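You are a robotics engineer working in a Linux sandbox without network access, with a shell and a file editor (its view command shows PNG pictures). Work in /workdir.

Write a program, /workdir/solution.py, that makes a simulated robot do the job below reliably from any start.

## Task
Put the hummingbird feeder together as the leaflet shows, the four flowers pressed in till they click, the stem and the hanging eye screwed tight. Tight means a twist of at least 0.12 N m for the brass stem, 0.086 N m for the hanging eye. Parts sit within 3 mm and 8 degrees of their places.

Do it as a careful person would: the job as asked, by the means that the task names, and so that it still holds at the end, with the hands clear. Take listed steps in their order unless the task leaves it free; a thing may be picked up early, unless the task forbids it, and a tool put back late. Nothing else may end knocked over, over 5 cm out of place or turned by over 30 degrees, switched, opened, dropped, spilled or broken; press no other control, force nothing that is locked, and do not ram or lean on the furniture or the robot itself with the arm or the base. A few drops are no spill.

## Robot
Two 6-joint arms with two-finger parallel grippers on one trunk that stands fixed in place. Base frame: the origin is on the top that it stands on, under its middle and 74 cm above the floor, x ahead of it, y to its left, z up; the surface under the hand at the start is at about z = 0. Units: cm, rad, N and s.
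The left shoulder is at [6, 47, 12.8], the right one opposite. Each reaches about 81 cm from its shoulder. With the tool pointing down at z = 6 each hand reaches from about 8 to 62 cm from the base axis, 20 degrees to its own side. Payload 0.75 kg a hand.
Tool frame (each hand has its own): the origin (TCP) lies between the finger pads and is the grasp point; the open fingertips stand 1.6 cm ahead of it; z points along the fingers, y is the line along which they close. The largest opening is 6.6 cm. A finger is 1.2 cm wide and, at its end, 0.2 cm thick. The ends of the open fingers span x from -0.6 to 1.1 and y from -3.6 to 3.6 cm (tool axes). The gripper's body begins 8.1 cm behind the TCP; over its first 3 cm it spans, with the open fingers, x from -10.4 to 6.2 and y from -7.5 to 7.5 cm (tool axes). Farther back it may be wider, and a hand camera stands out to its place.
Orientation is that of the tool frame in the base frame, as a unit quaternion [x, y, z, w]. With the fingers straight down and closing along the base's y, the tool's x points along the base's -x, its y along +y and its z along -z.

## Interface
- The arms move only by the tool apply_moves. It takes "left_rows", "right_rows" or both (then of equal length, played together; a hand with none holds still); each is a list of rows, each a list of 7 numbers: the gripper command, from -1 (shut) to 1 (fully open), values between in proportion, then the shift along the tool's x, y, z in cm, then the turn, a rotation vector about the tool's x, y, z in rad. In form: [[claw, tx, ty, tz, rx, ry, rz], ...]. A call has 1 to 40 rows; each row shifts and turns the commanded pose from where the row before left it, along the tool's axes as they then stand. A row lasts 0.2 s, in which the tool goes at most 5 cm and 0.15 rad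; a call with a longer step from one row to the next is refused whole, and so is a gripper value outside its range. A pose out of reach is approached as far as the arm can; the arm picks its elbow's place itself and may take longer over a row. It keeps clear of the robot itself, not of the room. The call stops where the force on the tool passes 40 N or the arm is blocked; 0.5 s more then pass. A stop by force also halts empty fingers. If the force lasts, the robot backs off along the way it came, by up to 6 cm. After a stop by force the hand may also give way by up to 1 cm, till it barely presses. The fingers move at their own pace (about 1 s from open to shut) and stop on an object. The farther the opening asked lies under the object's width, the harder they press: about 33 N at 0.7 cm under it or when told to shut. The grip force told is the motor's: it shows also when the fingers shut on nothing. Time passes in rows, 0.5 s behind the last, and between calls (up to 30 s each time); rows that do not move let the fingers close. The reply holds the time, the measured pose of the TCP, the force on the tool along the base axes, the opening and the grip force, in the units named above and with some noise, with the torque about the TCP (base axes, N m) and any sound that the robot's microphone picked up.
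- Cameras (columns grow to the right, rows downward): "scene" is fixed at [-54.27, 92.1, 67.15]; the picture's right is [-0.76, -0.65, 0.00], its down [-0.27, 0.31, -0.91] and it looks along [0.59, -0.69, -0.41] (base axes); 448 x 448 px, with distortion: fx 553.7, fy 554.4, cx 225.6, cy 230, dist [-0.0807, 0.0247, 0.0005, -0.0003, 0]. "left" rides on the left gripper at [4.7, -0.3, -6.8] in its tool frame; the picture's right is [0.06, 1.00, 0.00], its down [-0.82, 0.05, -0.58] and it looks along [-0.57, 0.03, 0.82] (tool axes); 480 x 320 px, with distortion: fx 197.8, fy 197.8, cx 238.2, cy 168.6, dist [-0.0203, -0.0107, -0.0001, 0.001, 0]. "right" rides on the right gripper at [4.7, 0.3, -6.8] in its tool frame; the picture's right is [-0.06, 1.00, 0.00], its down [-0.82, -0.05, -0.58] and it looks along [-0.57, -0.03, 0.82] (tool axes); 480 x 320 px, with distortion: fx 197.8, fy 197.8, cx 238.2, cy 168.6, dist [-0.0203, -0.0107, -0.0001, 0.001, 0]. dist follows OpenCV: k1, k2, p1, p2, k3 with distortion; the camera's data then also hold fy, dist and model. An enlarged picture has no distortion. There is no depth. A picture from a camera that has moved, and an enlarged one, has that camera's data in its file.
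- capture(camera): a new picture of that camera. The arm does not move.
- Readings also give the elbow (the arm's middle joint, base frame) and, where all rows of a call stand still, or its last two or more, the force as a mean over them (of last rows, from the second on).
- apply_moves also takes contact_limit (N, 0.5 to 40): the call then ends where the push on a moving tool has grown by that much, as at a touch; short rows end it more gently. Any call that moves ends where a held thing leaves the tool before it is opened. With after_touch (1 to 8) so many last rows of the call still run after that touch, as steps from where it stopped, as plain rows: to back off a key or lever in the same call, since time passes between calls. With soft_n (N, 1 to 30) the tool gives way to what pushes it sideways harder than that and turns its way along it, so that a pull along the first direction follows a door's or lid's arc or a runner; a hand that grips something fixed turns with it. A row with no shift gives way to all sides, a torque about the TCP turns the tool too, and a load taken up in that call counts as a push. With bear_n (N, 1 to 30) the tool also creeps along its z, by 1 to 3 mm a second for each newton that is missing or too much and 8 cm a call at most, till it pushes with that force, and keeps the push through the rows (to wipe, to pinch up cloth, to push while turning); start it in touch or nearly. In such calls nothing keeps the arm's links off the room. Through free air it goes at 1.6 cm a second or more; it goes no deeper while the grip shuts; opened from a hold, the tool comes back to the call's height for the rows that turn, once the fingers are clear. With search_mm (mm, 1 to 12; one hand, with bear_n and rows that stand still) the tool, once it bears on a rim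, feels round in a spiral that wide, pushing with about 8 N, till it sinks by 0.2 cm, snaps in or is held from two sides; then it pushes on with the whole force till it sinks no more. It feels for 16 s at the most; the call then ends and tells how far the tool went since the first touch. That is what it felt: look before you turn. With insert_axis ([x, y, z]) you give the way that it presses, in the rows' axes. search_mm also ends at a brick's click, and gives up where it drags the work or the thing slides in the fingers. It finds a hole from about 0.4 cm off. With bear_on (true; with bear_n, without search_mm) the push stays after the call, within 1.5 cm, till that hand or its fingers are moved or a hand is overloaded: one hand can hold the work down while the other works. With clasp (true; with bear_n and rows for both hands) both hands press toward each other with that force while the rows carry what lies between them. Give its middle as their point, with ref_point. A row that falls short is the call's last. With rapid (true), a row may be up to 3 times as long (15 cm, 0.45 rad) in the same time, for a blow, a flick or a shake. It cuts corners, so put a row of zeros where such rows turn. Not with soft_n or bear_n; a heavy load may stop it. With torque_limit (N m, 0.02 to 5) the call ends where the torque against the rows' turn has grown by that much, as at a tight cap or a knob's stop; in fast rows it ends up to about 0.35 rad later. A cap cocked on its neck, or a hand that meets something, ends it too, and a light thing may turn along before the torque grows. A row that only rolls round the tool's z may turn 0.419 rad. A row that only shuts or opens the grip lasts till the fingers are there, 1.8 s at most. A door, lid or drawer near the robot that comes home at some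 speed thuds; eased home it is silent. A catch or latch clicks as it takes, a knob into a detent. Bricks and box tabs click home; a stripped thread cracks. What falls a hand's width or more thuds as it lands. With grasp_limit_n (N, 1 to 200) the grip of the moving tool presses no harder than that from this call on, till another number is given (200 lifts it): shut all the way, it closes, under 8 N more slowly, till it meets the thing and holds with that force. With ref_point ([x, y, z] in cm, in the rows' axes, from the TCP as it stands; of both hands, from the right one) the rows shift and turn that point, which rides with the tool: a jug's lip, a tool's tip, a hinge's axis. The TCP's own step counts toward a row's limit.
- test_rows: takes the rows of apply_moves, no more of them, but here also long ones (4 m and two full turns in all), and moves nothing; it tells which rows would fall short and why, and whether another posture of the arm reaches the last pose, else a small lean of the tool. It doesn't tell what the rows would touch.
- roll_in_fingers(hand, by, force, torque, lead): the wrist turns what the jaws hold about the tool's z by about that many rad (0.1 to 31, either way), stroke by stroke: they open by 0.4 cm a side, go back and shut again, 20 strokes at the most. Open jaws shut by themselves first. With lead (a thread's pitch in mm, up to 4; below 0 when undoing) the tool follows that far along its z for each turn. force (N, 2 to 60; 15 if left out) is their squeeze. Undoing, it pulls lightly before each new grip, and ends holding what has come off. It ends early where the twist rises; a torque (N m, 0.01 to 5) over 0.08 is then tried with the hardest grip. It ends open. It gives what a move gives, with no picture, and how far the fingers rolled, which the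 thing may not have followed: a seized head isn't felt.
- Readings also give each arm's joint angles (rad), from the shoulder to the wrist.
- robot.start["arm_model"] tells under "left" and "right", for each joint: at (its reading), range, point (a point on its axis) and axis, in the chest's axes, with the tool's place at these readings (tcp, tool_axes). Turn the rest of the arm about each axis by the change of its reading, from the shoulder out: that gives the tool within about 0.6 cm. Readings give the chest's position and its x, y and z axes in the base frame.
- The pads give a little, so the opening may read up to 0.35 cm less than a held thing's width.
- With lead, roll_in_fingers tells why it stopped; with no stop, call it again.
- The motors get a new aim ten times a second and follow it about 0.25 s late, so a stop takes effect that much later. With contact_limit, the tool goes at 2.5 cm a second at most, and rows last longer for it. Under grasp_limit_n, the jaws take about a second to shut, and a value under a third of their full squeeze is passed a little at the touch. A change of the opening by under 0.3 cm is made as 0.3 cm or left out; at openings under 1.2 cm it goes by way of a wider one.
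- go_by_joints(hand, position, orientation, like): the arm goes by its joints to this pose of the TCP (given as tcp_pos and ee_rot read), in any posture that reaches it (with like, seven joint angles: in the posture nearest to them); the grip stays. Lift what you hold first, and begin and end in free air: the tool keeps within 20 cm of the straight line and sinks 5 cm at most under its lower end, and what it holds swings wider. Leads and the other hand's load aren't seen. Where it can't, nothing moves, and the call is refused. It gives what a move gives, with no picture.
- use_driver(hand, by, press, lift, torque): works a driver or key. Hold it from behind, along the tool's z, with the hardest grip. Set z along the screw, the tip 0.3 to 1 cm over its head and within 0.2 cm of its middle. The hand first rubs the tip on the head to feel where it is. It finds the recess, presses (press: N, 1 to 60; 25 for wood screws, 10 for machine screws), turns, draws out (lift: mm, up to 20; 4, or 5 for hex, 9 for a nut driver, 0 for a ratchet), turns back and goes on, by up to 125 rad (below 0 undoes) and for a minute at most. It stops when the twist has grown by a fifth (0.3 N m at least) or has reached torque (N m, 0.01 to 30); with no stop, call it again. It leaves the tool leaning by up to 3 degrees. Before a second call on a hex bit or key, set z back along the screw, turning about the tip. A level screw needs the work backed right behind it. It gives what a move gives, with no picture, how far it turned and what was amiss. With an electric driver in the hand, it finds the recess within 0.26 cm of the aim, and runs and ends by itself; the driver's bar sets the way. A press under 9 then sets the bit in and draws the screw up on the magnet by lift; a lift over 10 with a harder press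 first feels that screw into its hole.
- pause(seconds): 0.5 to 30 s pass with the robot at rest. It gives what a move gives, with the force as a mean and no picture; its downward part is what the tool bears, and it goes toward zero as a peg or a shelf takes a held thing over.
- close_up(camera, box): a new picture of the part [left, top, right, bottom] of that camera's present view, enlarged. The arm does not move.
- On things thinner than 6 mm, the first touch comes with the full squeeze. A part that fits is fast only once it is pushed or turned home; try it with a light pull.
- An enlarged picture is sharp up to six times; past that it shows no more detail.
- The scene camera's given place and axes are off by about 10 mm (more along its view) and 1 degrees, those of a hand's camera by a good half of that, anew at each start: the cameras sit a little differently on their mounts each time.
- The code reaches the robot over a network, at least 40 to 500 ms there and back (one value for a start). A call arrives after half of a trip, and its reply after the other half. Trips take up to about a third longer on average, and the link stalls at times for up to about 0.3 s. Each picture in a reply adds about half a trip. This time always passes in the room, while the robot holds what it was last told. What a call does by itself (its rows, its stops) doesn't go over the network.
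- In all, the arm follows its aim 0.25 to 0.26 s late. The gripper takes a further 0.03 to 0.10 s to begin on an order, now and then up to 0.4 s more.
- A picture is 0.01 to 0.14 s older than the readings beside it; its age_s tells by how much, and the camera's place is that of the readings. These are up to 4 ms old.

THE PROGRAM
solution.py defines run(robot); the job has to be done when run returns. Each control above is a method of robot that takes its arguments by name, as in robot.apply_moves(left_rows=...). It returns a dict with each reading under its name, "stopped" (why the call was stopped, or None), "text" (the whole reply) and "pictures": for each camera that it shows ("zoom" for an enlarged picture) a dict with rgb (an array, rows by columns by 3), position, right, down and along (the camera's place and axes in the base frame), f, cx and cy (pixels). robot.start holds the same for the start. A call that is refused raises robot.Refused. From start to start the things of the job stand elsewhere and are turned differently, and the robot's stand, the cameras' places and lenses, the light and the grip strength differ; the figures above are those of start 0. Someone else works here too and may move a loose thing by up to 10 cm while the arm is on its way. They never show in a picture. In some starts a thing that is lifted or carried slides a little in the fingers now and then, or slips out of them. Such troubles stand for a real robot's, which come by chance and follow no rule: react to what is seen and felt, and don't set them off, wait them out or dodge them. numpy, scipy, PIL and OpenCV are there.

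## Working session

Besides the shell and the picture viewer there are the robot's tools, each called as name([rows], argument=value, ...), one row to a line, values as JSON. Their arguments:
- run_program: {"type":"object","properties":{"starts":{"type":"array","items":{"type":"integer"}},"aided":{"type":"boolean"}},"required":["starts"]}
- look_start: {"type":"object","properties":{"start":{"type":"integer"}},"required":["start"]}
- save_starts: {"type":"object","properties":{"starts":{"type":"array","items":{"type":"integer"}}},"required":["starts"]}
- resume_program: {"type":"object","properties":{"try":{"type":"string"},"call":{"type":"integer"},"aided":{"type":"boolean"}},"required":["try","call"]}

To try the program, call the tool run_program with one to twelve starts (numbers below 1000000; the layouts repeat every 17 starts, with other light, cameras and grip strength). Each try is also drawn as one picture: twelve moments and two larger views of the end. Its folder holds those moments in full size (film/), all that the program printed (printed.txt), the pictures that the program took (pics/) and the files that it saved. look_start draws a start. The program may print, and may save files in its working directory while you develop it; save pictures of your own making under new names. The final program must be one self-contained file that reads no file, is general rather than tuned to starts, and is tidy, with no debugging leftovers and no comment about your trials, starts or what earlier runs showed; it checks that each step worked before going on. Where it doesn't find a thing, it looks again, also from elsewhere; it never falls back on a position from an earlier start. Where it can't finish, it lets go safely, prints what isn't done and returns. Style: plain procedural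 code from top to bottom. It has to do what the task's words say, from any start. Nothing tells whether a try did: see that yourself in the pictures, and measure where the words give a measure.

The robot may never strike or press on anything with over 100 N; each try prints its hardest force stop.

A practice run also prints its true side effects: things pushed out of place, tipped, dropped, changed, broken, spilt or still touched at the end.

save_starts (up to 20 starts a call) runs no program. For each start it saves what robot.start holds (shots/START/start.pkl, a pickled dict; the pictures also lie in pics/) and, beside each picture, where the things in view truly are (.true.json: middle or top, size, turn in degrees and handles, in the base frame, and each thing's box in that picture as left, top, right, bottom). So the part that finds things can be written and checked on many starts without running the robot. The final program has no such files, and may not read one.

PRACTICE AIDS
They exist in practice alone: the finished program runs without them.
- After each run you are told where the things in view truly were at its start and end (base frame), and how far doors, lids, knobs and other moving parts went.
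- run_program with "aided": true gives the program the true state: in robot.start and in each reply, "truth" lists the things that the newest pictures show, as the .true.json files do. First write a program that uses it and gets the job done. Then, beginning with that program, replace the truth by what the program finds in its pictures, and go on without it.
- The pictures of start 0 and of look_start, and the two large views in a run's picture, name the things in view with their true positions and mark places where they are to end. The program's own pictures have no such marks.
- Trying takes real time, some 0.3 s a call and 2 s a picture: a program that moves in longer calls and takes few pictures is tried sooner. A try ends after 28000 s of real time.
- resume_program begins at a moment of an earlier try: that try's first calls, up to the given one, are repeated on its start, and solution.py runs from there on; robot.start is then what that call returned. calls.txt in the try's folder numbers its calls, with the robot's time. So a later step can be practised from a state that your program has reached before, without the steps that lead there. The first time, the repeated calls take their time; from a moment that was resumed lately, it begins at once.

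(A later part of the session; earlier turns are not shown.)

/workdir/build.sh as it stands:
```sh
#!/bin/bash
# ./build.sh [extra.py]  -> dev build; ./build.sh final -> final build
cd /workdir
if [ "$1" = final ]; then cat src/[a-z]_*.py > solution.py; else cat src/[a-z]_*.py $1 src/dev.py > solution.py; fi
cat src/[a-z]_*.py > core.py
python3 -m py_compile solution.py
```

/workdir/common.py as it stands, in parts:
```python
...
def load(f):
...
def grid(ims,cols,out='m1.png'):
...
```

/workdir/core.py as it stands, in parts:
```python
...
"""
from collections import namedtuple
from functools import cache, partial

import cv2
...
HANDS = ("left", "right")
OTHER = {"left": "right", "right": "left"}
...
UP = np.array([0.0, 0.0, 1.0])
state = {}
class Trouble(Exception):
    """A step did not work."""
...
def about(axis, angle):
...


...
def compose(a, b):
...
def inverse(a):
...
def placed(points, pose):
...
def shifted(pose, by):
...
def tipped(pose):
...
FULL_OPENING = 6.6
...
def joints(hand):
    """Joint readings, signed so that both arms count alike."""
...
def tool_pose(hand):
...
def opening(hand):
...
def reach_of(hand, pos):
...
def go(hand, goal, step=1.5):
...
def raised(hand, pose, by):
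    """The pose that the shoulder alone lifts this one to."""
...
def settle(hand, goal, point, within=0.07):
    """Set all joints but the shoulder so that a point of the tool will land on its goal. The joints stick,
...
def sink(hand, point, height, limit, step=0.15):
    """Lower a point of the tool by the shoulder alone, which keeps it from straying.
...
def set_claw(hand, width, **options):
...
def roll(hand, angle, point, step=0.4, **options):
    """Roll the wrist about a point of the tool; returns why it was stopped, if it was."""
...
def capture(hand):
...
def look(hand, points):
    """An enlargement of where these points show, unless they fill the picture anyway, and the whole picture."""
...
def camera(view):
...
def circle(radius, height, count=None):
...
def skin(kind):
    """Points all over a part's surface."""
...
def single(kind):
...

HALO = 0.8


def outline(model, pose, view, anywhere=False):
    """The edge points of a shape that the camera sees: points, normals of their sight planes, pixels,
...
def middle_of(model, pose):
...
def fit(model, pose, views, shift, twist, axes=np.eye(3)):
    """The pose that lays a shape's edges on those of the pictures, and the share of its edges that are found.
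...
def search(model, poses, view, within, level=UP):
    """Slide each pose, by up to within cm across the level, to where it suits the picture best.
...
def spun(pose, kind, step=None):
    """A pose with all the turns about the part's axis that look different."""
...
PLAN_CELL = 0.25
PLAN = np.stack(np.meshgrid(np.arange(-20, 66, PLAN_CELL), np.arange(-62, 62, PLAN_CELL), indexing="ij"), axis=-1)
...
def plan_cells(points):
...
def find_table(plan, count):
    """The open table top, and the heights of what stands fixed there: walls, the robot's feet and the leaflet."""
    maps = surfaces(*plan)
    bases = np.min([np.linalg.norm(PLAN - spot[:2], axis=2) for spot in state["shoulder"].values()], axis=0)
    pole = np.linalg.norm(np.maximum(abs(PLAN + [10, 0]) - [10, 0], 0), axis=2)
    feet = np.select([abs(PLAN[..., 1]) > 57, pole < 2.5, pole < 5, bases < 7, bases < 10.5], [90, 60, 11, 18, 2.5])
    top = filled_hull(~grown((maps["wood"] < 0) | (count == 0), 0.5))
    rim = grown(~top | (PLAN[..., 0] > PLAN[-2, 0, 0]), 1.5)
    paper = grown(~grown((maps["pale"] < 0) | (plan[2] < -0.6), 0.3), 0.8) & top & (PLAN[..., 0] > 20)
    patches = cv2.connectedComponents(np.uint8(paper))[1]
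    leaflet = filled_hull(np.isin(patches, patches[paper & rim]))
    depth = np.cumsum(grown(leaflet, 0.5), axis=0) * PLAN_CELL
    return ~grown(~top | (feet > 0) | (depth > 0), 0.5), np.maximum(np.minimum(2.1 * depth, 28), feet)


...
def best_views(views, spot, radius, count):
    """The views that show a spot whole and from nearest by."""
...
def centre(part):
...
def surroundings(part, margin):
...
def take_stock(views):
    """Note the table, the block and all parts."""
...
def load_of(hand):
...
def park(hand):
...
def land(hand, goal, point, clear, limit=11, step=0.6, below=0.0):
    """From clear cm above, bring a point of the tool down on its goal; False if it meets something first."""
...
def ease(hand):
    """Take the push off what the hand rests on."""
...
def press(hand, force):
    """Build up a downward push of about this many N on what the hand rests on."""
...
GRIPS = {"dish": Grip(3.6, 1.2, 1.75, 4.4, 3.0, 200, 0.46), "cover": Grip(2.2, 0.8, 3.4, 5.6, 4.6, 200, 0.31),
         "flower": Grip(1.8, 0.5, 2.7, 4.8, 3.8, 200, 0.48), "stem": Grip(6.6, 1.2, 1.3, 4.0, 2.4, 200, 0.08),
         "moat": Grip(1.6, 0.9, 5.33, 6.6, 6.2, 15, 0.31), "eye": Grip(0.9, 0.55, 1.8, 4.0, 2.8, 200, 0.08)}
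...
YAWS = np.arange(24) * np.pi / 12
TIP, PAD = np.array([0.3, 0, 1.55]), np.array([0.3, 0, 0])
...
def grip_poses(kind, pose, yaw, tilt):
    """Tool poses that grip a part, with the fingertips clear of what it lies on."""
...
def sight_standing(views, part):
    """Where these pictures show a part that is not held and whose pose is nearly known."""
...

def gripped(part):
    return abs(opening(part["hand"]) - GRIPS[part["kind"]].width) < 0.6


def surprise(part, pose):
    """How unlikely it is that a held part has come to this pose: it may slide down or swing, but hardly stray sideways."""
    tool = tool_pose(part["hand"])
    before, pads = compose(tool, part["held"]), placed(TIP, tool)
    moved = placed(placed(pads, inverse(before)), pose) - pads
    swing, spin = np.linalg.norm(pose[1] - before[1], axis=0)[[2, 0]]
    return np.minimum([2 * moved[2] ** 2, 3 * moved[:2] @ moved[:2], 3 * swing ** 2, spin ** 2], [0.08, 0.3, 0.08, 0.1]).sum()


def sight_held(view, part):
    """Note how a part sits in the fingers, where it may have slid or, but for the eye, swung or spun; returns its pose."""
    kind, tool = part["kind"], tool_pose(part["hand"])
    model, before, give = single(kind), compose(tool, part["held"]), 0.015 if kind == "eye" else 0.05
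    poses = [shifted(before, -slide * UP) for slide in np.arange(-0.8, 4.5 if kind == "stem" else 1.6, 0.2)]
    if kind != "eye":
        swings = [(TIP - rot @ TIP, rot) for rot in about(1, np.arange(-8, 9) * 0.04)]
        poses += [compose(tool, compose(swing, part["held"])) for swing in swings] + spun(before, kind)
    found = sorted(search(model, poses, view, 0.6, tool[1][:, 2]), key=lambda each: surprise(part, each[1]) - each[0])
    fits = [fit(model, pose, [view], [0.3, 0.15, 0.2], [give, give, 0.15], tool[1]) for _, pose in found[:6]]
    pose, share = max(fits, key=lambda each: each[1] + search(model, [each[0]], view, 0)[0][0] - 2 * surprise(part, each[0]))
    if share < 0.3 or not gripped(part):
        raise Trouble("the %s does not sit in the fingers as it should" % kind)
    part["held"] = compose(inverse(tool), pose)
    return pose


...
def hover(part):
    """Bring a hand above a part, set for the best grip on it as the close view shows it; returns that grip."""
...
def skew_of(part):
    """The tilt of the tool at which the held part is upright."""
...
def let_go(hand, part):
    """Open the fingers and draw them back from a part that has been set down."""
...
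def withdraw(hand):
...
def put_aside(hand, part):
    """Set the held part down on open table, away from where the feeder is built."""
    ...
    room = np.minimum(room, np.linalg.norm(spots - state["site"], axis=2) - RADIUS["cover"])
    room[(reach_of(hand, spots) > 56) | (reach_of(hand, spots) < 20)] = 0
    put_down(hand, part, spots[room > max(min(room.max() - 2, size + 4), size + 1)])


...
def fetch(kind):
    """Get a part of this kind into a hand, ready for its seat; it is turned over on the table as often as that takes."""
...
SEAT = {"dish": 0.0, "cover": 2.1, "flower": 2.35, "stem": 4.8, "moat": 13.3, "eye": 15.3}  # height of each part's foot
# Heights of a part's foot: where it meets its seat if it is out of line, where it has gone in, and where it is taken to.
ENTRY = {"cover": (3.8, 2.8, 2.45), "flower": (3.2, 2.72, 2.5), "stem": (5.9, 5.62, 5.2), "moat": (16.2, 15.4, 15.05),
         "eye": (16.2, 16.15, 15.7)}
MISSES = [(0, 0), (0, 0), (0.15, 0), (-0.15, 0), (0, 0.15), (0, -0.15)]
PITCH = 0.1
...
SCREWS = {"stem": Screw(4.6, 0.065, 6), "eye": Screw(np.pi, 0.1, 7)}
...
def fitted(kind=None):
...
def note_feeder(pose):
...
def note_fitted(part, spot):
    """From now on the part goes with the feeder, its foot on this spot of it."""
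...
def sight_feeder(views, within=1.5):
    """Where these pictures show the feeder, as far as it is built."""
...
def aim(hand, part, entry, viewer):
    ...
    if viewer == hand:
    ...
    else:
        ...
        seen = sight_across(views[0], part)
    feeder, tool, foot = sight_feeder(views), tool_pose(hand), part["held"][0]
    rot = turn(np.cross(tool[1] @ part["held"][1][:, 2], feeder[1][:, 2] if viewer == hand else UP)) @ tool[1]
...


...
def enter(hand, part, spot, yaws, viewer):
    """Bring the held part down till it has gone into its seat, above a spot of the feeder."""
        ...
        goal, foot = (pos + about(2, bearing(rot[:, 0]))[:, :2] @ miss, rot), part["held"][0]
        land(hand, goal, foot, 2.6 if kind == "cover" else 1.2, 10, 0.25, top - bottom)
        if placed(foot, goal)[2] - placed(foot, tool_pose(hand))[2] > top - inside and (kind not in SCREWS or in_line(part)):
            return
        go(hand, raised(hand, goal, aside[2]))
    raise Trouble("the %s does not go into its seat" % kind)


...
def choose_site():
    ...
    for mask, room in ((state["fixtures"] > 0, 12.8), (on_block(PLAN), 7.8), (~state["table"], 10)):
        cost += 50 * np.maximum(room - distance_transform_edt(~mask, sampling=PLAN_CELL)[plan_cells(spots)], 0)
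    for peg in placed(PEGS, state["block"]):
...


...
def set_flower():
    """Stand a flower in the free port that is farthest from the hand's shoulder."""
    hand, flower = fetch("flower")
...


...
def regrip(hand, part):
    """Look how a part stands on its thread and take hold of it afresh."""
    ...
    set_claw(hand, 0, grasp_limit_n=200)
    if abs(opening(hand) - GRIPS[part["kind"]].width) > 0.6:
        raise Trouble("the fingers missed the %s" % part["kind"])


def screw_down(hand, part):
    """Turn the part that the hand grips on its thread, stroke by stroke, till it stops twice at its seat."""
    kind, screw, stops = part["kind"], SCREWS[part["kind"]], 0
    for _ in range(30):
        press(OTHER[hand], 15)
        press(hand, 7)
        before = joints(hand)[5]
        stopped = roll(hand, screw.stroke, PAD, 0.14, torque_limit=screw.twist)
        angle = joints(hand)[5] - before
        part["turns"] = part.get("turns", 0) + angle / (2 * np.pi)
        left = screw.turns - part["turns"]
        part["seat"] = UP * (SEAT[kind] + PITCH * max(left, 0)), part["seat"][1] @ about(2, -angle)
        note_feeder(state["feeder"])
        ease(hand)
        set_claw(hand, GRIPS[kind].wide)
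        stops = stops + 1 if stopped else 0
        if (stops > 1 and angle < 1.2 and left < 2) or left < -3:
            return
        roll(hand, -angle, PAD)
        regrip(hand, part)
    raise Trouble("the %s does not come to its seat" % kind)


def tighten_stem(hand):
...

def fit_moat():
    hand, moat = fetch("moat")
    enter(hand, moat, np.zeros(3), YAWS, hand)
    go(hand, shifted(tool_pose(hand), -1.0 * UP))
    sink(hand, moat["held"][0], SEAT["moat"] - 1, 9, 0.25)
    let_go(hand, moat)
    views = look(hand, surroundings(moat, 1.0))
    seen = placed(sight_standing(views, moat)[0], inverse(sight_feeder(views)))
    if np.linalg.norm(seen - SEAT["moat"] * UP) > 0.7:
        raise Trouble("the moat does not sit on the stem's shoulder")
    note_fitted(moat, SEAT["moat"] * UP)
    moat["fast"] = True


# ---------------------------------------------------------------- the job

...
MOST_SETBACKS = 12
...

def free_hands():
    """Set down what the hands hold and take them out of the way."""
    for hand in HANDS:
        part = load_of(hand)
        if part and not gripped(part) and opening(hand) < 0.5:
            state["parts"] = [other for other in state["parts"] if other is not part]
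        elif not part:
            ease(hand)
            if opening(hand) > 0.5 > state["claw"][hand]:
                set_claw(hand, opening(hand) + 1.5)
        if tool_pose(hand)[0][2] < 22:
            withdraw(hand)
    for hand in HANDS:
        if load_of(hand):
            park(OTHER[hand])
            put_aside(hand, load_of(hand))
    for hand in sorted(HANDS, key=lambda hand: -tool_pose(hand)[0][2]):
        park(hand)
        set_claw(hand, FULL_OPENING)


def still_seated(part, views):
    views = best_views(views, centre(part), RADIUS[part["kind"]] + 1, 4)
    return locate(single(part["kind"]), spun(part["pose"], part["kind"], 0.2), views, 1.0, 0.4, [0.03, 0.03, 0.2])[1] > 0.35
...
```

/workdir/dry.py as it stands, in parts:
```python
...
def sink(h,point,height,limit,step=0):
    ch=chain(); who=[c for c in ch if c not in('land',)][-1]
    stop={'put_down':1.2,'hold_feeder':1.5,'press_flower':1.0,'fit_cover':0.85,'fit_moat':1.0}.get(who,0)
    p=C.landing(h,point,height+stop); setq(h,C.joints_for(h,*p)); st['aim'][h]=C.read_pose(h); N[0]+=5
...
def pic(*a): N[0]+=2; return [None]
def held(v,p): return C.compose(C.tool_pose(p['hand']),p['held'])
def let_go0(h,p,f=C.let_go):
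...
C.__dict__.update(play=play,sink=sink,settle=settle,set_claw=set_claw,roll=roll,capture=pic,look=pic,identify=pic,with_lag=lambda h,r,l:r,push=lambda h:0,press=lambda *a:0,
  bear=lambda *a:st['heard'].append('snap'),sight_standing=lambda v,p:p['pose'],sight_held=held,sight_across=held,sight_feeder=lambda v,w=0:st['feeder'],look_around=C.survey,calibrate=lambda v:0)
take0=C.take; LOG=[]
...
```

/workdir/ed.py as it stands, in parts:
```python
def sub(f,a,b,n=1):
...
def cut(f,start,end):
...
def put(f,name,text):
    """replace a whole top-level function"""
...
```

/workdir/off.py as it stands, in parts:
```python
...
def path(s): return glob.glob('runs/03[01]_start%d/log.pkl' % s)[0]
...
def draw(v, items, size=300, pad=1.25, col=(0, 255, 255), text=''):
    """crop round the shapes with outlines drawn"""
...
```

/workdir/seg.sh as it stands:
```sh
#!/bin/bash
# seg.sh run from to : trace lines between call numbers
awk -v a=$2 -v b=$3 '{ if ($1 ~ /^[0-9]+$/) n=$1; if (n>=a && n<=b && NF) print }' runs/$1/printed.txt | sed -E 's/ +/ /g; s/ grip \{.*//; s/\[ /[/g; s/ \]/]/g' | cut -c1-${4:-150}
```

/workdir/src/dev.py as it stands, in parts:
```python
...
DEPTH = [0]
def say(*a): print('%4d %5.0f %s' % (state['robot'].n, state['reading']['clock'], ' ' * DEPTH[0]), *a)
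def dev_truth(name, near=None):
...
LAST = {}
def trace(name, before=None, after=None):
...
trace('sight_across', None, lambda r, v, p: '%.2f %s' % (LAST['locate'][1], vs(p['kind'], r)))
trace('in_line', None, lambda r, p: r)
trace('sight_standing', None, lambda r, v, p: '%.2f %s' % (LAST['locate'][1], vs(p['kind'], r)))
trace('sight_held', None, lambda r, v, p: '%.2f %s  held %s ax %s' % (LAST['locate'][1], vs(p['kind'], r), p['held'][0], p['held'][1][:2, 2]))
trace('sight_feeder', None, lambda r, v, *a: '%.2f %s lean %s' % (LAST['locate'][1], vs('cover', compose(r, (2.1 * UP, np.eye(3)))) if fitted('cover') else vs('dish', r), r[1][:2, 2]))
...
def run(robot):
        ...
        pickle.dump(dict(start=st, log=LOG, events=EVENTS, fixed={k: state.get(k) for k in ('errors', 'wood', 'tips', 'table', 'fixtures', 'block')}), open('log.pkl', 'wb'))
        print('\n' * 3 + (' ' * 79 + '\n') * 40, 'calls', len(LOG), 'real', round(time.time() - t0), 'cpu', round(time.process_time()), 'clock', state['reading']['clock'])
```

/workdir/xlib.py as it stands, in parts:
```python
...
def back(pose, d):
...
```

```bash
cd /workdir && cat > q2.py <<'E'
import pickle,glob,cv2,numpy as np
from common import grid
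ims=[]
for s in (0,3,7,11,14,16):
    f=glob.glob('shots/%d/start.pkl'%s)
    if not f: continue
    p=pickle.load(open(f[0],'rb'))['pictures']['scene']; im=p['rgb'].copy()
    R=np.array([p['right'],p['down'],p['along']]); 
    for z in range(8,60,4):
        for x,cl in ((2.5-(z-14)/3,(255,255,0)),(-(z-8)/3,(0,255,255))):
            v=R@(np.array([x,0,z])-p['position']); u=v[:2]/v[2]; u*=1+p['dist'][0]*(u@u); cv2.circle(im,(int(u[0]*p['f']+p['cx']),int(u[1]*p['f']+p['cy'])),2,cl,-1)
    ims.append(im)
print(len(ims)); grid(ims,3)
E
python3 q2.py; cat v5.py | head -30; cat t1.py | head -30
```

```text
6
from off import *
from common import grid
import time
cal=pickle.load(open('cal.pkl','rb')); ims=[]; out={}
for s in map(int,sys.argv[1:]) if len(sys.argv)>1 else range(17):
    D,V,T=load(path(s)); C.state.update(cal[s]); t0=time.time()
    C.take_stock(V); w=[]
    for p in C.state['parts']:
        t=min([t for t in T if p['kind'] in t['name']],key=lambda t:np.linalg.norm(t['centre']-C.centre(p)))
        w.append('%s%d:%.0f(%.2f)e%.1f'%(p['kind'][0],t['tilt'],np.degrees(np.arccos(p['pose'][1][2,2])),p['score'],np.linalg.norm(C.centre(p)-t['centre'])))
    print(s,'%.0fs'%(time.time()-t0),len(w),' '.join(w))
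    plan=C.plan_view(V)[0]
    im=np.dstack([np.clip(128+plan[2]*100,0,255)]*3); im[~C.state['table']]*=[1,.5,.5]; im[...,2]+=C.state['fixtures']*4; im[C.on_block(C.PLAN)]*=[.8,1,.8]
    ims.append(cv2.resize(im[::-1,::-1].clip(0,255).astype(np.uint8),None,fx=.7,fy=.7,interpolation=cv2.INTER_AREA))
    out[s]={k:C.state[k] for k in ('errors','wood','tips','table','fixtures','block','parts','shoulder')}
grid(ims,5)
S=pickle.load(open("stock.pkl","rb")); S.update(out); pickle.dump(S,open("stock.pkl","wb"))
from rv import *
import time
for name in sys.argv[1:]:
    R=Run(name); out=[]
    for n,ev,pose,_ in R.D['events']:
        if ev!='sight_feeder': continue
        vs=[R.at(n-1)] if R.log[n-1][0]=='close_up' else []
        vs=[R.at(n)]+vs
        if vs[0] is None or 'feeder' not in C.state: continue
        T=[t for v in vs for t in v['truth'] if 'cover' in t['name']]
        if not T or not C.fitted('cover'): continue
        t0=time.time(); sh=[0]
        f=C.locate
        def ff(*a,**k):
            r=f(*a,**k); sh[0]=r[1]; return r
        C.locate=ff
        try: p=C.sight_feeder(vs)
        except C.Trouble: print(n,'trouble',sh); continue
        finally: C.locate=f
        e=lambda p:np.degrees(C.wrapped(4*(C.bearing(p[1][:,0])-np.radians(T[0]['yaw'])))/4)
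        c=lambda p:C.placed(3.45*C.UP,p)-T[0]['centre']
        if sh[0]<0.53 or abs(e(p))>1.5 or abs(c(p)-c(pose)).max()>0.15: out.append('%d: %.0f>%.1f %.2f %s'%(n,e(pose),e(p),sh[0],(c(p)-c(pose)).round(1) if abs(c(p)-c(pose)).max()>0.15 else ''))
    print(name,'%.1fs'%(time.time()-t0),' | '.join(out))
```

View /workdir/m1.png

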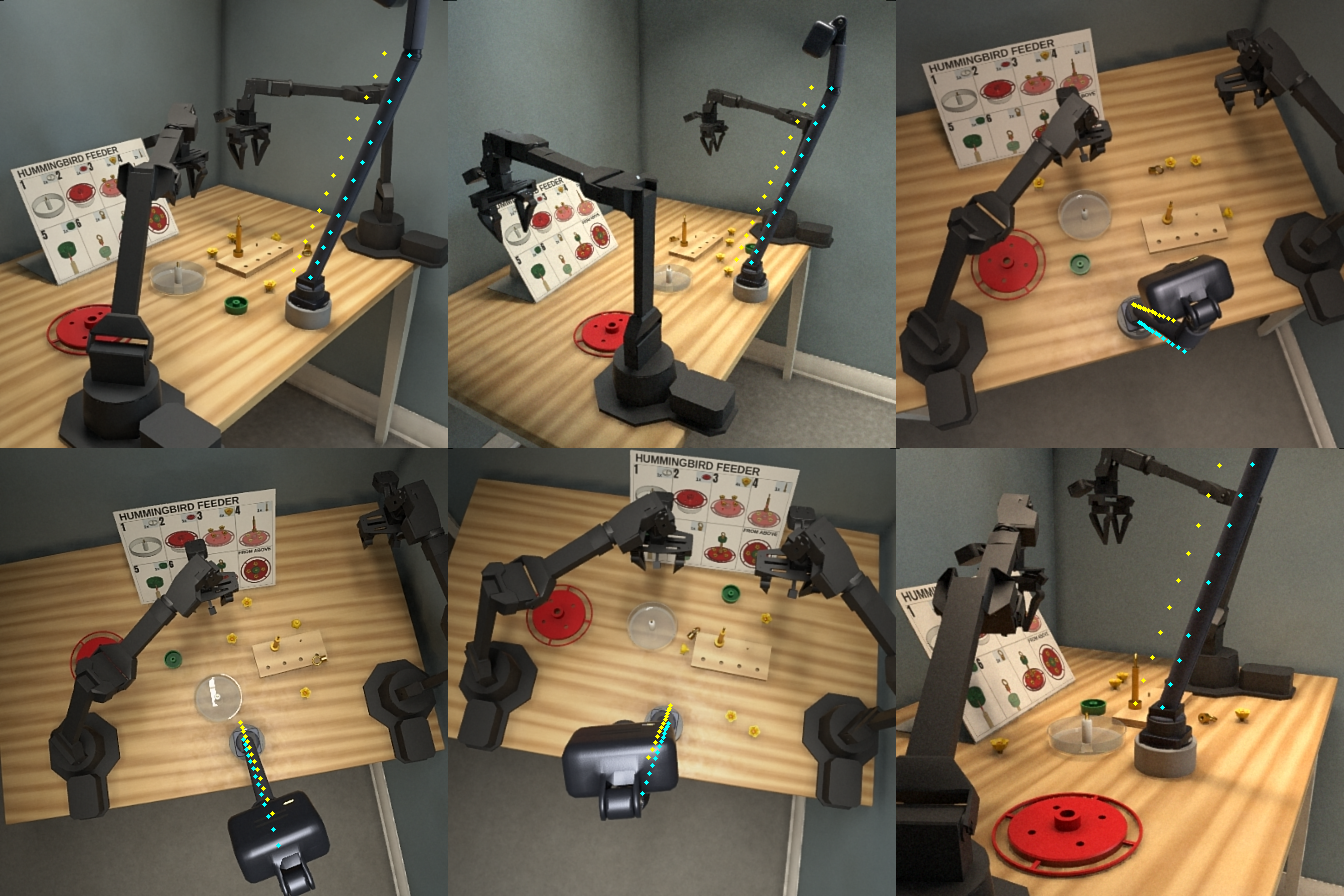

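```bash
cd /workdir && cp -r src src_old_035pre && cat > e35.py <<'E'
from ed import *
# pole
sub('g_','''[90, 60, 11, 18, 2.5])''','''[90, 21.5 - 3 * PLAN[..., 0], 11, 18, 2.5])''')
sub('g_','''walls, the robot's feet and the leaflet."""''','''walls, the robot's feet and leaning pole, the leaflet."""''')
sub('e_','HALO = 0.8\n\n\n','')
sub('e_','-HALO *','-0.8 *')
# held
put('i_','sight_held','''
def sight_held(view, part, also=()):
    """Note how a part sits in the fingers, where it may have slid or, but for the eye, swung; returns its pose."""
    kind, tool = part["kind"], tool_pose(part["hand"])
    model, before, give = single(kind), compose(tool, part["held"]), 0.015 if kind == "eye" else 0.05
    poses = [shifted(before, -slide * UP) for slide in np.arange(-0.8, 4.5 if kind == "stem" else 1.6, 0.2)] + list(also)
    if kind != "eye":
        swings = [(TIP - rot @ TIP, rot) for rot in about(1, np.arange(-8, 9) * 0.04)]
        poses += [compose(tool, compose(swing, part["held"])) for swing in swings] + spun(before, kind)
    found = sorted(search(model, poses, view, 0.6, tool[1][:, 2]), key=lambda each: surprise(part, each[1]) - each[0])
    fits = [fit(model, pose, [view], [0.3, 0.15, 0.2], [give, give, 0.15], tool[1]) for _, pose in found[:6]]
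    pose, share = max(fits, key=lambda each: each[1] + search(model, [each[0]], view, 0)[0][0] - 2 * surprise(part, each[0]))
    if share < 0.3:
        raise Trouble("the %s is not to be seen in the fingers" % kind)
    part["held"] = compose(inverse(tool), pose)
    return pose


def check_grip(part):
    if abs(opening(part["hand"]) - GRIPS[part["kind"]].width) > 0.6:
        raise Trouble("the fingers do not hold the %s as they should" % part["kind"])
''')
cut('i_','def gripped(part):','def surprise')
put('i_','take','''
def grasp(part, grip):
    """Close the hovering hand on a part."""
    kind, hand = part["kind"], grip["hand"]
    go(hand, raised(hand, grip_poses(kind, part["pose"], grip["yaw"], grip["tilt"]), 2.5))
    seen = sight_standing(look(hand, surroundings(part, 0.5)), part)
    goal = grip_poses(kind, seen, grip["yaw"], grip["tilt"])
    if grip["opening"] != GRIPS[kind].wide:
        set_claw(hand, grip["opening"])
    settle(hand, goal, TIP, 0.1)
    if not sink(hand, TIP, placed(TIP, goal)[2], 11, 0.5) and placed(TIP, tool_pose(hand))[2] > placed(TIP, goal)[2] + 0.5:
        raise Trouble("the fingers came down on something beside the %s" % kind)
    ease(hand)
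    set_claw(hand, 0, grasp_limit_n=GRIPS[kind].squeeze)
    part.update({"hand": hand, "putting tilt": grip["putting tilt"]})
    check_grip(part)
    held = compose(inverse(tool_pose(hand)), seen)
    part["held"] = shifted(held, [0, -placed(GRIPS[kind].along * UP, held)[1], 0])


def lift(part):
    """Lift a gripped part and look at it; False if it has slipped or slid far, and is then set straight back."""
    hand, held, stood = part["hand"], part["held"], part["pose"]
    start, slide = tool_pose(hand), 0.0
    try:
        go(hand, raised(hand, start, 4))
        both = np.vstack([surroundings(part, 0.5), placed(skin(part["kind"]), stood)])
        seen = sight_held(look(hand, both)[0], part, [compose(start, held)])
        slide = compose(tool_pose(hand), held)[0][2] - seen[0][2]
        check_grip(part)
        if slide < GRIPS[part["kind"]].depth + 0.2:
            return True
        print("The %s has slipped by %.1f cm." % (part["kind"], slide))
    except Trouble as trouble:
        print("While lifting:", trouble)
    if opening(hand) > 0.3:
        sink(hand, TIP, placed(TIP, start)[2] + max(slide - 0.3, 0), 9, 0.3)
    let_go(hand, part)
    part["pose"] = stood
    return False


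def take(part):
    """Pick up a part; returns the hand and whether it holds the part ready for its seat."""
    for _ in range(4):
        grip = hover(part)
        grasp(part, grip)
        if lift(part):
            return grip["hand"], grip["ready"] and abs(skew_of(part)) < GRIPS[part["kind"]].skew + 0.1
    raise Trouble("the %s keeps slipping from the fingers" % part["kind"])
''')
sub('i_','(reach_of(hand, spots) < 20)] = 0','(reach_of(hand, spots) < 20) | (spots[..., 0] < 3)] = 0')
# aim / enter
sub('j_','''    feeder, tool, foot = sight_feeder(views), tool_pose(hand), part["held"][0]''','''    check_grip(part)
    feeder, tool, foot = sight_feeder(views), tool_pose(hand), part["held"][0]''')
sub('j_','''"stem": (5.9, 5.62, 5.2), "moat": (16.2, 15.4, 15.05),
         "eye": (16.2, 16.15, 15.7)}''','''"stem": (5.9, 5.4, 4.4), "moat": (16.2, 15.4, 15.05),
         "eye": (16.2, 16.0, 14.9)}''')
sub('j_','''        land(hand, goal, foot, 2.6 if kind == "cover" else 1.2, 10, 0.25, top - bottom)
        if placed(foot, goal)[2] - placed(foot, tool_pose(hand))[2] > top - inside and (kind not in SCREWS or in_line(part)):
            return
''','''        touches = not land(hand, goal, foot, 2.6 if kind == "cover" else 1.2, 10, 0.25, top - bottom)
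        height = top + placed(foot, tool_pose(hand))[2] - placed(foot, goal)[2]
        if (touches and height < inside + 0.7 and in_line(part, inside)) if kind in SCREWS else height < inside:
            return
''')
put('j_','in_line','''
def in_line(part, height):
    """Whether the held stem or eye, whose foot rests at this height, stands on the feeder's axis."""
    views = look(part["hand"], surroundings(part, 1.5))
    seen = sight_held(views[0], part)
    foot, lens = placed(np.array([seen[0], camera(views[0])[0]]), inverse(sight_feeder(views)))
    return np.linalg.norm((lens + (foot - lens) * (height - lens[2]) / (foot[2] - lens[2]))[:2]) < 0.3
''')
sub('j_','''        cost += 50 * np.maximum(room - distance_transform_edt(~mask, sampling=PLAN_CELL)[plan_cells(spots)], 0)''',
'''        lack = room - distance_transform_edt(~mask, sampling=PLAN_CELL)[plan_cells(spots)]
        cost += 50 * np.maximum(lack, 0) + 0.4 * np.maximum(lack + 2.5, 0)''')
sub('j_','the free port that is farthest from','the free port that is nearest to')
sub('j_','''    if abs(opening(hand) - GRIPS[part["kind"]].width) > 0.6:
        raise Trouble("the fingers missed the %s" % part["kind"])
''','''    check_grip(part)
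''')
put('j_','screw_down','''
def screw_down(hand, part):
    """Turn the part that the hand grips on its thread, stroke by stroke, till it stops twice at its seat."""
    kind, screw, stops = part["kind"], SCREWS[part["kind"]], 0
    for _ in range(24):
        press(hand, 7)
        before = joints(hand)[5]
        stopped = roll(hand, screw.stroke, PAD, 0.14, torque_limit=screw.twist)
        angle = joints(hand)[5] - before
        press(OTHER[hand], 15)
        part["turns"] = part.get("turns", 0) + angle / (2 * np.pi)
        left = screw.turns - part["turns"]
        part["seat"] = UP * (SEAT[kind] + PITCH * max(left, 0)), part["seat"][1] @ about(2, -angle)
        note_feeder(state["feeder"])
        ease(hand)
        set_claw(hand, GRIPS[kind].wide)
        stops = stops + 1 if stopped else 0
        if (stops > 1 and angle < 1.2 and left < 4) or left < -3:
            return
        roll(hand, -angle, PAD)
        regrip(hand, part)
    raise Trouble("the %s does not come to its seat" % kind)
''')
put('j_','fit_moat','''
def fit_moat():
    if not fitted("moat"):
        hand, moat = fetch("moat")
        enter(hand, moat, np.zeros(3), YAWS, hand)
        go(hand, shifted(tool_pose(hand), -1.0 * UP))
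        sink(hand, moat["held"][0], SEAT["moat"] - 1, 9, 0.25)
        let_go(hand, moat)
        note_fitted(moat, SEAT["moat"] * UP)
        views = look(hand, surroundings(moat, 1.0))
        feeder = sight_feeder(views)
        if np.linalg.norm(placed(sight_standing(views, moat)[0], inverse(feeder)) - SEAT["moat"] * UP) > 0.7:
            raise Trouble("the moat does not sit on the stem's shoulder")
    fitted("moat")[0]["fast"] = True
''')
put('z_','free_hands','''
def free_hands():
    """Set down what the hands hold and take them out of the way."""
    for hand in HANDS:
        part = load_of(hand)
        if part and opening(hand) < 0.3:
            part.pop("held")
        elif not part:
            ease(hand)
            if opening(hand) > 0.3 > state["claw"][hand]:
                set_claw(hand, opening(hand) + 1.5)
        if tool_pose(hand)[0][2] < 22:
            withdraw(hand)
    for hand in HANDS:
        if load_of(hand):
            park(OTHER[hand])
            with suppress(Trouble):
                sight_held(capture(hand), load_of(hand))
            put_aside(hand, load_of(hand))
    for hand in sorted(HANDS, key=lambda hand: -tool_pose(hand)[0][2]):
        park(hand)
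        set_claw(hand, FULL_OPENING)
''')
sub('a_','from collections import namedtuple\n','from collections import namedtuple\nfrom contextlib import suppress\n')
# dev
sub('dev','''def say(*a): print('%4d %5.0f %s' % (state['robot'].n, state['reading']['clock'], ' ' * DEPTH[0]), *a)''',
'''TRACE = []; _print = print; MOST_SETBACKS = 6
def say(*a): TRACE.append(' '.join(map(str, ('%4d %5.0f %s' % (state['robot'].n, state['reading']['clock'], ' ' * DEPTH[0]),) + a)))
def print(*a):
    say('PRINT', *a); _print(state['robot'].n, ' '.join(map(str, a))[:170])''')
sub('dev','''        print('\\n' * 3 + (' ' * 79 + '\\n') * 40, 'calls',''','''        open('trace.txt', 'w').write('\\n'.join(TRACE) + '\\n')
        print('calls',''')
sub('dev',"trace('in_line', None, lambda r, p: r)","trace('in_line', None, lambda r, p, h: r)")
sub('dev',"lambda r, v, p: '%.2f %s  held %s ax %s' % (LAST['locate'][1],","lambda r, v, p, *a: '%.2f %s  held %s ax %s' % (fit(single(p['kind']), r, [v], 0.01, 0.001)[1],")
E
python3 e35.py && ./build.sh && sed -i 's#runs/\$1/printed.txt#$(ls runs/$1/trace.txt 2>/dev/null || echo runs/$1/printed.txt)#' seg.sh && (python3 v5.py 0 1 2 3 4 5 6 7 8 > v5a.txt 2>&1; python3 v5.py 9 10 11 12 13 14 15 16 > v5b.txt 2>&1; cat v5a.txt v5b.txt)
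```

```text
0 11s 9 c0:1(1.39)e0.9 d0:1(1.01)e0.8 m0:179(0.95)e0.8 s0:0(1.36)e0.6 f180:179(1.41)e0.4 f0:0(1.34)e0.6 f0:0(1.32)e0.7 f0:0(1.31)e0.7 e104:89(1.22)e0.7
1 10s 9 c0:0(1.40)e0.2 d0:0(1.11)e0.2 m0:1(1.38)e0.2 s0:0(1.31)e0.3 f0:0(1.32)e0.3 f0:1(1.27)e0.3 f0:0(1.26)e0.2 f0:0(1.23)e0.2 e104:100(1.06)e0.3
2 14s 9 c0:1(1.38)e0.5 d0:1(1.08)e0.3 m0:1(1.44)e0.4 s0:0(1.31)e0.2 f0:0(1.34)e0.1 f0:1(1.30)e0.2 f180:180(1.18)e0.3 f0:0(1.15)e0.1 e104:101(1.03)e0.2
3 15s 9 c0:1(1.53)e0.3 d0:1(1.08)e0.3 m0:1(1.39)e0.2 s0:1(1.36)e0.2 f0:0(1.37)e0.1 f0:0(1.28)e0.1 f0:0(1.17)e0.2 f0:0(1.04)e0.2 e104:98(1.08)e0.2
4 12s 9 c0:0(1.58)e0.2 d0:1(1.08)e0.1 m0:1(1.39)e0.1 s0:0(1.50)e0.1 f0:0(1.38)e0.2 f0:0(1.35)e0.1 f0:0(1.23)e0.2 f0:0(1.17)e0.0 e104:85(1.21)e0.5
5 10s 9 c0:0(1.49)e0.1 d0:0(1.00)e0.1 m0:1(1.40)e0.2 s0:0(1.52)e0.3 f0:0(1.34)e0.3 f0:0(1.29)e0.4 f0:0(1.29)e0.4 f0:0(1.20)e0.5 e104:101(1.26)e0.4
6 14s 9 c0:0(1.38)e0.3 d0:1(0.95)e0.4 m0:1(1.34)e0.3 s0:1(1.40)e0.3 f0:0(1.23)e0.4 f0:0(1.19)e0.4 f0:0(1.11)e0.3 f0:0(1.01)e0.3 e105:97(1.21)e0.3
7 12s 9 c0:0(1.59)e1.0 d0:0(1.05)e0.9 m0:179(1.12)e0.8 s0:0(1.46)e0.7 f0:0(1.46)e1.0 f0:0(1.37)e0.5 f0:0(1.35)e0.6 f53:55(1.17)e0.4 e105:100(1.21)e0.7
8 13s 9 c0:0(1.52)e0.4 d0:0(0.94)e0.5 m0:1(1.48)e0.4 s0:0(1.47)e0.5 f0:0(1.35)e0.4 f0:0(1.25)e0.5 f0:0(1.24)e0.4 f0:1(1.23)e0.5 e104:1(0.93)e2.4
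9 9s 9 c0:0(1.55)e0.2 d0:2(1.04)e0.3 m0:1(1.50)e0.3 s0:0(1.41)e0.2 f0:0(1.40)e0.3 f0:0(1.40)e0.3 f0:0(1.35)e0.3 f0:0(1.34)e0.2 e104:96(1.24)e0.4
10 11s 9 c0:0(1.56)e0.3 d0:1(1.04)e0.3 m0:0(1.51)e0.4 s0:0(1.41)e0.3 f0:1(1.37)e0.3 f0:0(1.25)e0.3 f0:0(1.20)e0.3 f0:0(1.17)e0.2 e104:107(1.24)e0.2
11 10s 9 c0:0(1.50)e0.3 d0:0(1.07)e0.3 m0:1(1.30)e0.3 s0:0(1.58)e0.4 f0:0(1.43)e0.4 f180:179(1.40)e0.5 f0:0(1.35)e0.4 f0:0(1.28)e0.3 e105:100(1.26)e0.5
12 9s 9 c0:0(1.57)e0.4 d0:2(0.98)e0.4 m0:1(1.56)e0.5 s0:0(1.55)e0.3 f0:0(1.40)e0.4 f0:0(1.38)e0.4 f0:0(1.35)e0.4 f0:0(1.28)e0.4 e104:86(1.19)e0.7
13 12s 9 c0:1(1.54)e0.9 d0:0(1.05)e0.9 m0:1(1.37)e0.8 s0:1(1.32)e0.9 f0:0(1.33)e0.9 f0:0(1.31)e1.0 f0:1(1.19)e0.9 f0:0(1.15)e1.0 e104:103(1.15)e1.0
14 10s 9 c0:0(1.37)e0.2 d0:1(0.99)e0.2 m0:1(1.42)e0.2 s0:0(1.35)e0.3 f0:1(1.36)e0.2 f0:0(1.33)e0.3 f0:0(1.26)e0.3 f84:81(1.08)e0.2 e87:88(1.06)e0.1
15 10s 9 c0:0(1.61)e0.2 d0:1(1.03)e0.2 m0:1(1.49)e0.3 s0:1(1.46)e0.3 f0:0(1.41)e0.3 f0:0(1.35)e0.2 f0:0(1.26)e0.3 f0:0(1.14)e0.4 e105:99(1.26)e0.3
16 12s 9 c0:0(1.43)e0.3 d0:0(1.03)e0.2 m0:179(1.25)e0.2 s0:0(1.44)e0.2 f0:0(1.32)e0.3 f0:0(1.30)e0.4 f0:0(1.29)e0.3 f0:1(1.17)e0.2 e104:109(1.18)e0.2
```

```bash
cd /workdir && cat > q3.py <<'E'
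from off import *
from common import grid
cal=pickle.load(open('cal.pkl','rb')); s=8
D,V,T=load(path(s)); C.state.update(cal[s])
r0=C.recognise
def rec(kind,spot,views,within):
    r=r0(kind,spot,views,within)
    if kind=='eye': print(spot,round(r[0],2),C.middle_of(C.single(kind),r[1]).round(1),np.degrees(C.tipped(r[1])).round())
    return r
C.recognise=rec
C.take_stock(V); p=C.state['parts'][-1]
print([(t['name'],t['centre']) for t in T])
grid([draw(v,[(C.single('eye'),p['pose'])],330) for v in C.best_views(V,C.centre(p),2.4,4)],4)
E
python3 q3.py
```

```text
[ 15.5  -23.75   0.  ] 0.93 [ 14.8 -24.3   2. ] 1.0
[ 10.  -36.5   0. ] 0.22 [ 10.3 -36.8   1.1] 89.0
[  1.75 -36.5    0.  ] 0.09 [  1.6 -37.8   2.1] 0.0
[10.25 36.75  0.  ] 0.16 [11.1 38.1  1. ] 89.0
[('nectar dish', [22.5, 2.6, 3.0]), ('feeder cover', [26.5, 31.3, 1.4]), ('ant moat', [42.6, 10.6, 1.0]), ('feeder flower', [37.7, -15.6, 1.1]), ('feeder flower', [39.1, -9.7, 1.1]), ('feeder flower', [36.9, 4.2, 1.1]), ('feeder flower', [17.1, -33.9, 1.1]), ('brass stem', [29.3, -16.5, 7.3]), ('hanging eye', [16.4, -23.4, 0.7]), ('small drying block', [26.5, -20.5, 1.3]), ('feeder leaflet', [61.5, 12.7, 13.3])]
```

View /workdir/m1.png

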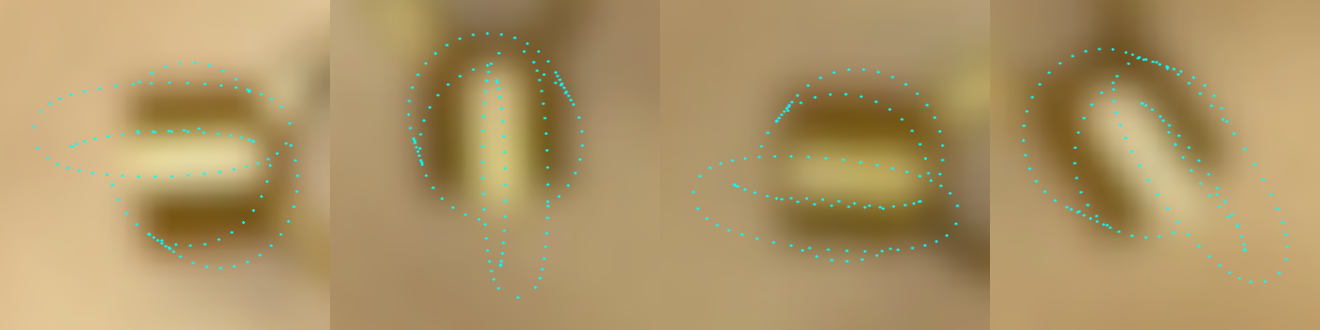

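```bash
cd /workdir && python3 - <<'E'
s=open('dry.py').read()
s=s.replace("def held(v,p):","def held(v,p,*a):").replace("calibrate=lambda v:0)","calibrate=lambda v:0,in_line=lambda p,h:True)")
s=s.replace("'fit_moat':1.0}.get(who,0)","'fit_moat':1.0,'enter':1.05*('fit_screw' in ch)}.get(who,0)")
open('dry.py','w').write(s)
E
(python3 dry.py 0 1 2 3 4 5 6 7 8 > d1.txt 2>&1 & python3 dry.py 9 10 11 12 13 14 15 16 > d2.txt 2>&1; wait; cat d1.txt d2.txt | cut -c1-200)
```

```text
-- 0 The feeder is put together.
   site [18.5  2. ] calls [1051, 3017] 32s Rf Lm179! Ld Lc Rf Rf Rf Rf179! Rf53 Rs Lm84! Lm Re89! Re
      LIM4 fit_screw>tighten_stem 0.040312186241539316
-- 1 The feeder is put together.
   site [20.  0.] calls [908, 2469] 22s Rd Lc Rf Rf Rf Rf Rs Rm Re100! Re
      LIM4 fit_screw>tighten_stem 0.06279980964535223
      LIM4 fit_screw>tighten_stem>go 0.03930381719615167
-- 2 The feeder is put together.
   site [20.  0.] calls [979, 2731] 25s Ld Lc Rf Rf Rf Rf180! Rf53 Rs Rm Re101! Re104! Re
      LIM4 fit_screw>tighten_stem 0.0624860042494213
      LIM4 fit_screw>tighten_stem>go 0.03898199247616202
-- 3 The feeder is put together.
   site [20.  0.] calls [905, 2336] 19s Ld Lc Rf Rf Rf Rf Rs Rm Re98! Re
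      ELB set_flower>take>lift>go 52.6017568260786
      ELB set_flower>enter>travel>go 52.51151736435479
      LIM4 fit_screw>tighten_stem 0.06261863621468389
      LIM4 fit_screw>tighten_stem>go 0.03910113959759742
-- 4 The feeder is put together.
   site [20. -0.] calls [943, 2414] 22s Lf Ld Lc Lf Rf Rf Lf Rs Rm Re85! Re
      LIM4 fit_screw>tighten_stem 0.06234421650666608
      LIM4 fit_screw>tighten_stem>go 0.03881468875294414
-- 5 The feeder is put together.
   site [20. -0.] calls [907, 2447] 21s Ld Lc Rf Rf Rf Rf Rs Lm Re101! Re
      LIM4 fit_screw>tighten_stem 0.062132665076865684
      LIM4 fit_screw>tighten_stem>go 0.03862465712112323
-- 6 The feeder is put together.
   site [20.   0.5] calls [912, 2371] 21s Ld Lc Rf Rf Rf Lf Rs Rm Re97! Re
      LIM4 fit_screw>tighten_stem 0.05621588398569302
      LIM4 fit_screw>tighten_stem>go 0.0333758732642801
-- 7 The feeder is put together.
   site [20.  1.] calls [985, 2776] 26s Lm179! Ld Lc Rf Lf Rf Rf55 Rs Lm84! Lm Re100! Re
      LIM4 fit_screw>tighten_stem 0.04861855293980971
      LIM4 fit_screw>tighten_stem>go 0.02643208071645964
-- 8 The feeder is put together.
   site [22.03  2.58] calls [839, 2240] 18s Lc Rf Rf Lf Rf Rs Lm Re
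      ELB set_flower>take>lift>go 53.37149088123721
-- 9 The feeder is put together.
   site [18.  0.] calls [944, 2526] 22s Lf Ld Lc Rf Lf Rf Lf Rs Rm Re96! Re
      ELB set_flower>take>lift>go 52.876549762109455
      LIM4 fit_screw>tighten_stem 0.06947073764074363
      LIM4 fit_screw>tighten_stem>go 0.04524140704331542
-- 10 The feeder is put together.
   site [20. -0.] calls [947, 2621] 25s Rf Re107! Ld Lc Rf Rf Rf Rf Rs Lm Re
      LIM4 fit_screw>tighten_stem 0.062392818497897684
      LIM4 fit_screw>tighten_stem>go 0.0388982745951455
-- 11 The feeder is put together.
   site [19.  1.] calls [944, 2627] 24s Ld Lc Rf Rf Rf Rf179! Rf53 Rs Lm Re100! Re
      LIM4 fit_screw>tighten_stem 0.052618482091819574
      LIM4 fit_screw>tighten_stem>go 0.030051258736196185
-- 12 The feeder is put together.
   site [20.  1.] calls [984, 2537] 23s Lf Lf Ld Lc Lf Rf Lf Lf Rs Rm Re86! Re
      LIM4 fit_screw>tighten_stem 0.04863590414816621
      LIM4 fit_screw>tighten_stem>go 0.026447797958718156
-- 13 The feeder is put together.
   site [20. -0.] calls [943, 2444] 22s Rd Lc Rf Rf Rf Rf Rs Rm Re103! Re104! Re
      LIM4 fit_screw>tighten_stem 0.061937227580617066
      LIM4 fit_screw>tighten_stem>go 0.03840916611280665
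-- 14 The feeder is put together.
   site [17.5  3. ] calls [968, 2807] 24s Lf81! Re88! Ld Lc Rf Rf Rf Lf Rs Rm Re
      LIM4 fit_screw>tighten_stem 0.02873603665155028
-- 15 The feeder is put together.
   site [21.5  0.5] calls [942, 2643] 25s Le99! Ld Lc Rf Rf Rf Rf Rs Rm Le104! Le
      LIM4 fit_screw>tighten_stem 0.04934825299309814
      LIM4 fit_screw>tighten_stem>go 0.027129972272080194
-- 16 The feeder is put together.
   site [18.  -0.5] calls [1021, 2875] 27s Ld Lc Rf Rf Rf Lf Rs Rm179! Rm84! Rm Re109! Re104! Re
      LIM4 fit_screw>tighten_stem 0.07629922711674161
      LIM4 fit_screw>tighten_stem>go 0.05132865105163931
```

```bash
cd /workdir && python3 - <<'E'
from ed import *
sub('i_','go(hand, raised(hand, start, 4))','go(hand, raised(hand, start, 2.5))')
E
./build.sh && python3 dry.py 3 8 9 | cut -c1-160
```

```text
-- 3 The feeder is put together.
   site [20.  0.] calls [907, 2336] 23s Ld Lc Rf Rf Rf Rf Rs Rm Re98! Re
      LIM4 fit_screw>tighten_stem 0.06261863621468389
      LIM4 fit_screw>tighten_stem>go 0.03910113959759742
-- 8 The feeder is put together.
   site [22.03  2.58] calls [840, 2239] 26s Lc Rf Rf Lf Rf Rs Lm Re
-- 9 The feeder is put together.
   site [18.  0.] calls [946, 2530] 23s Lf Ld Lc Rf Lf Rf Lf Rs Rm Re96! Re
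      LIM4 fit_screw>tighten_stem 0.0694707376407441
      LIM4 fit_screw>tighten_stem>go 0.045241407043314585
```

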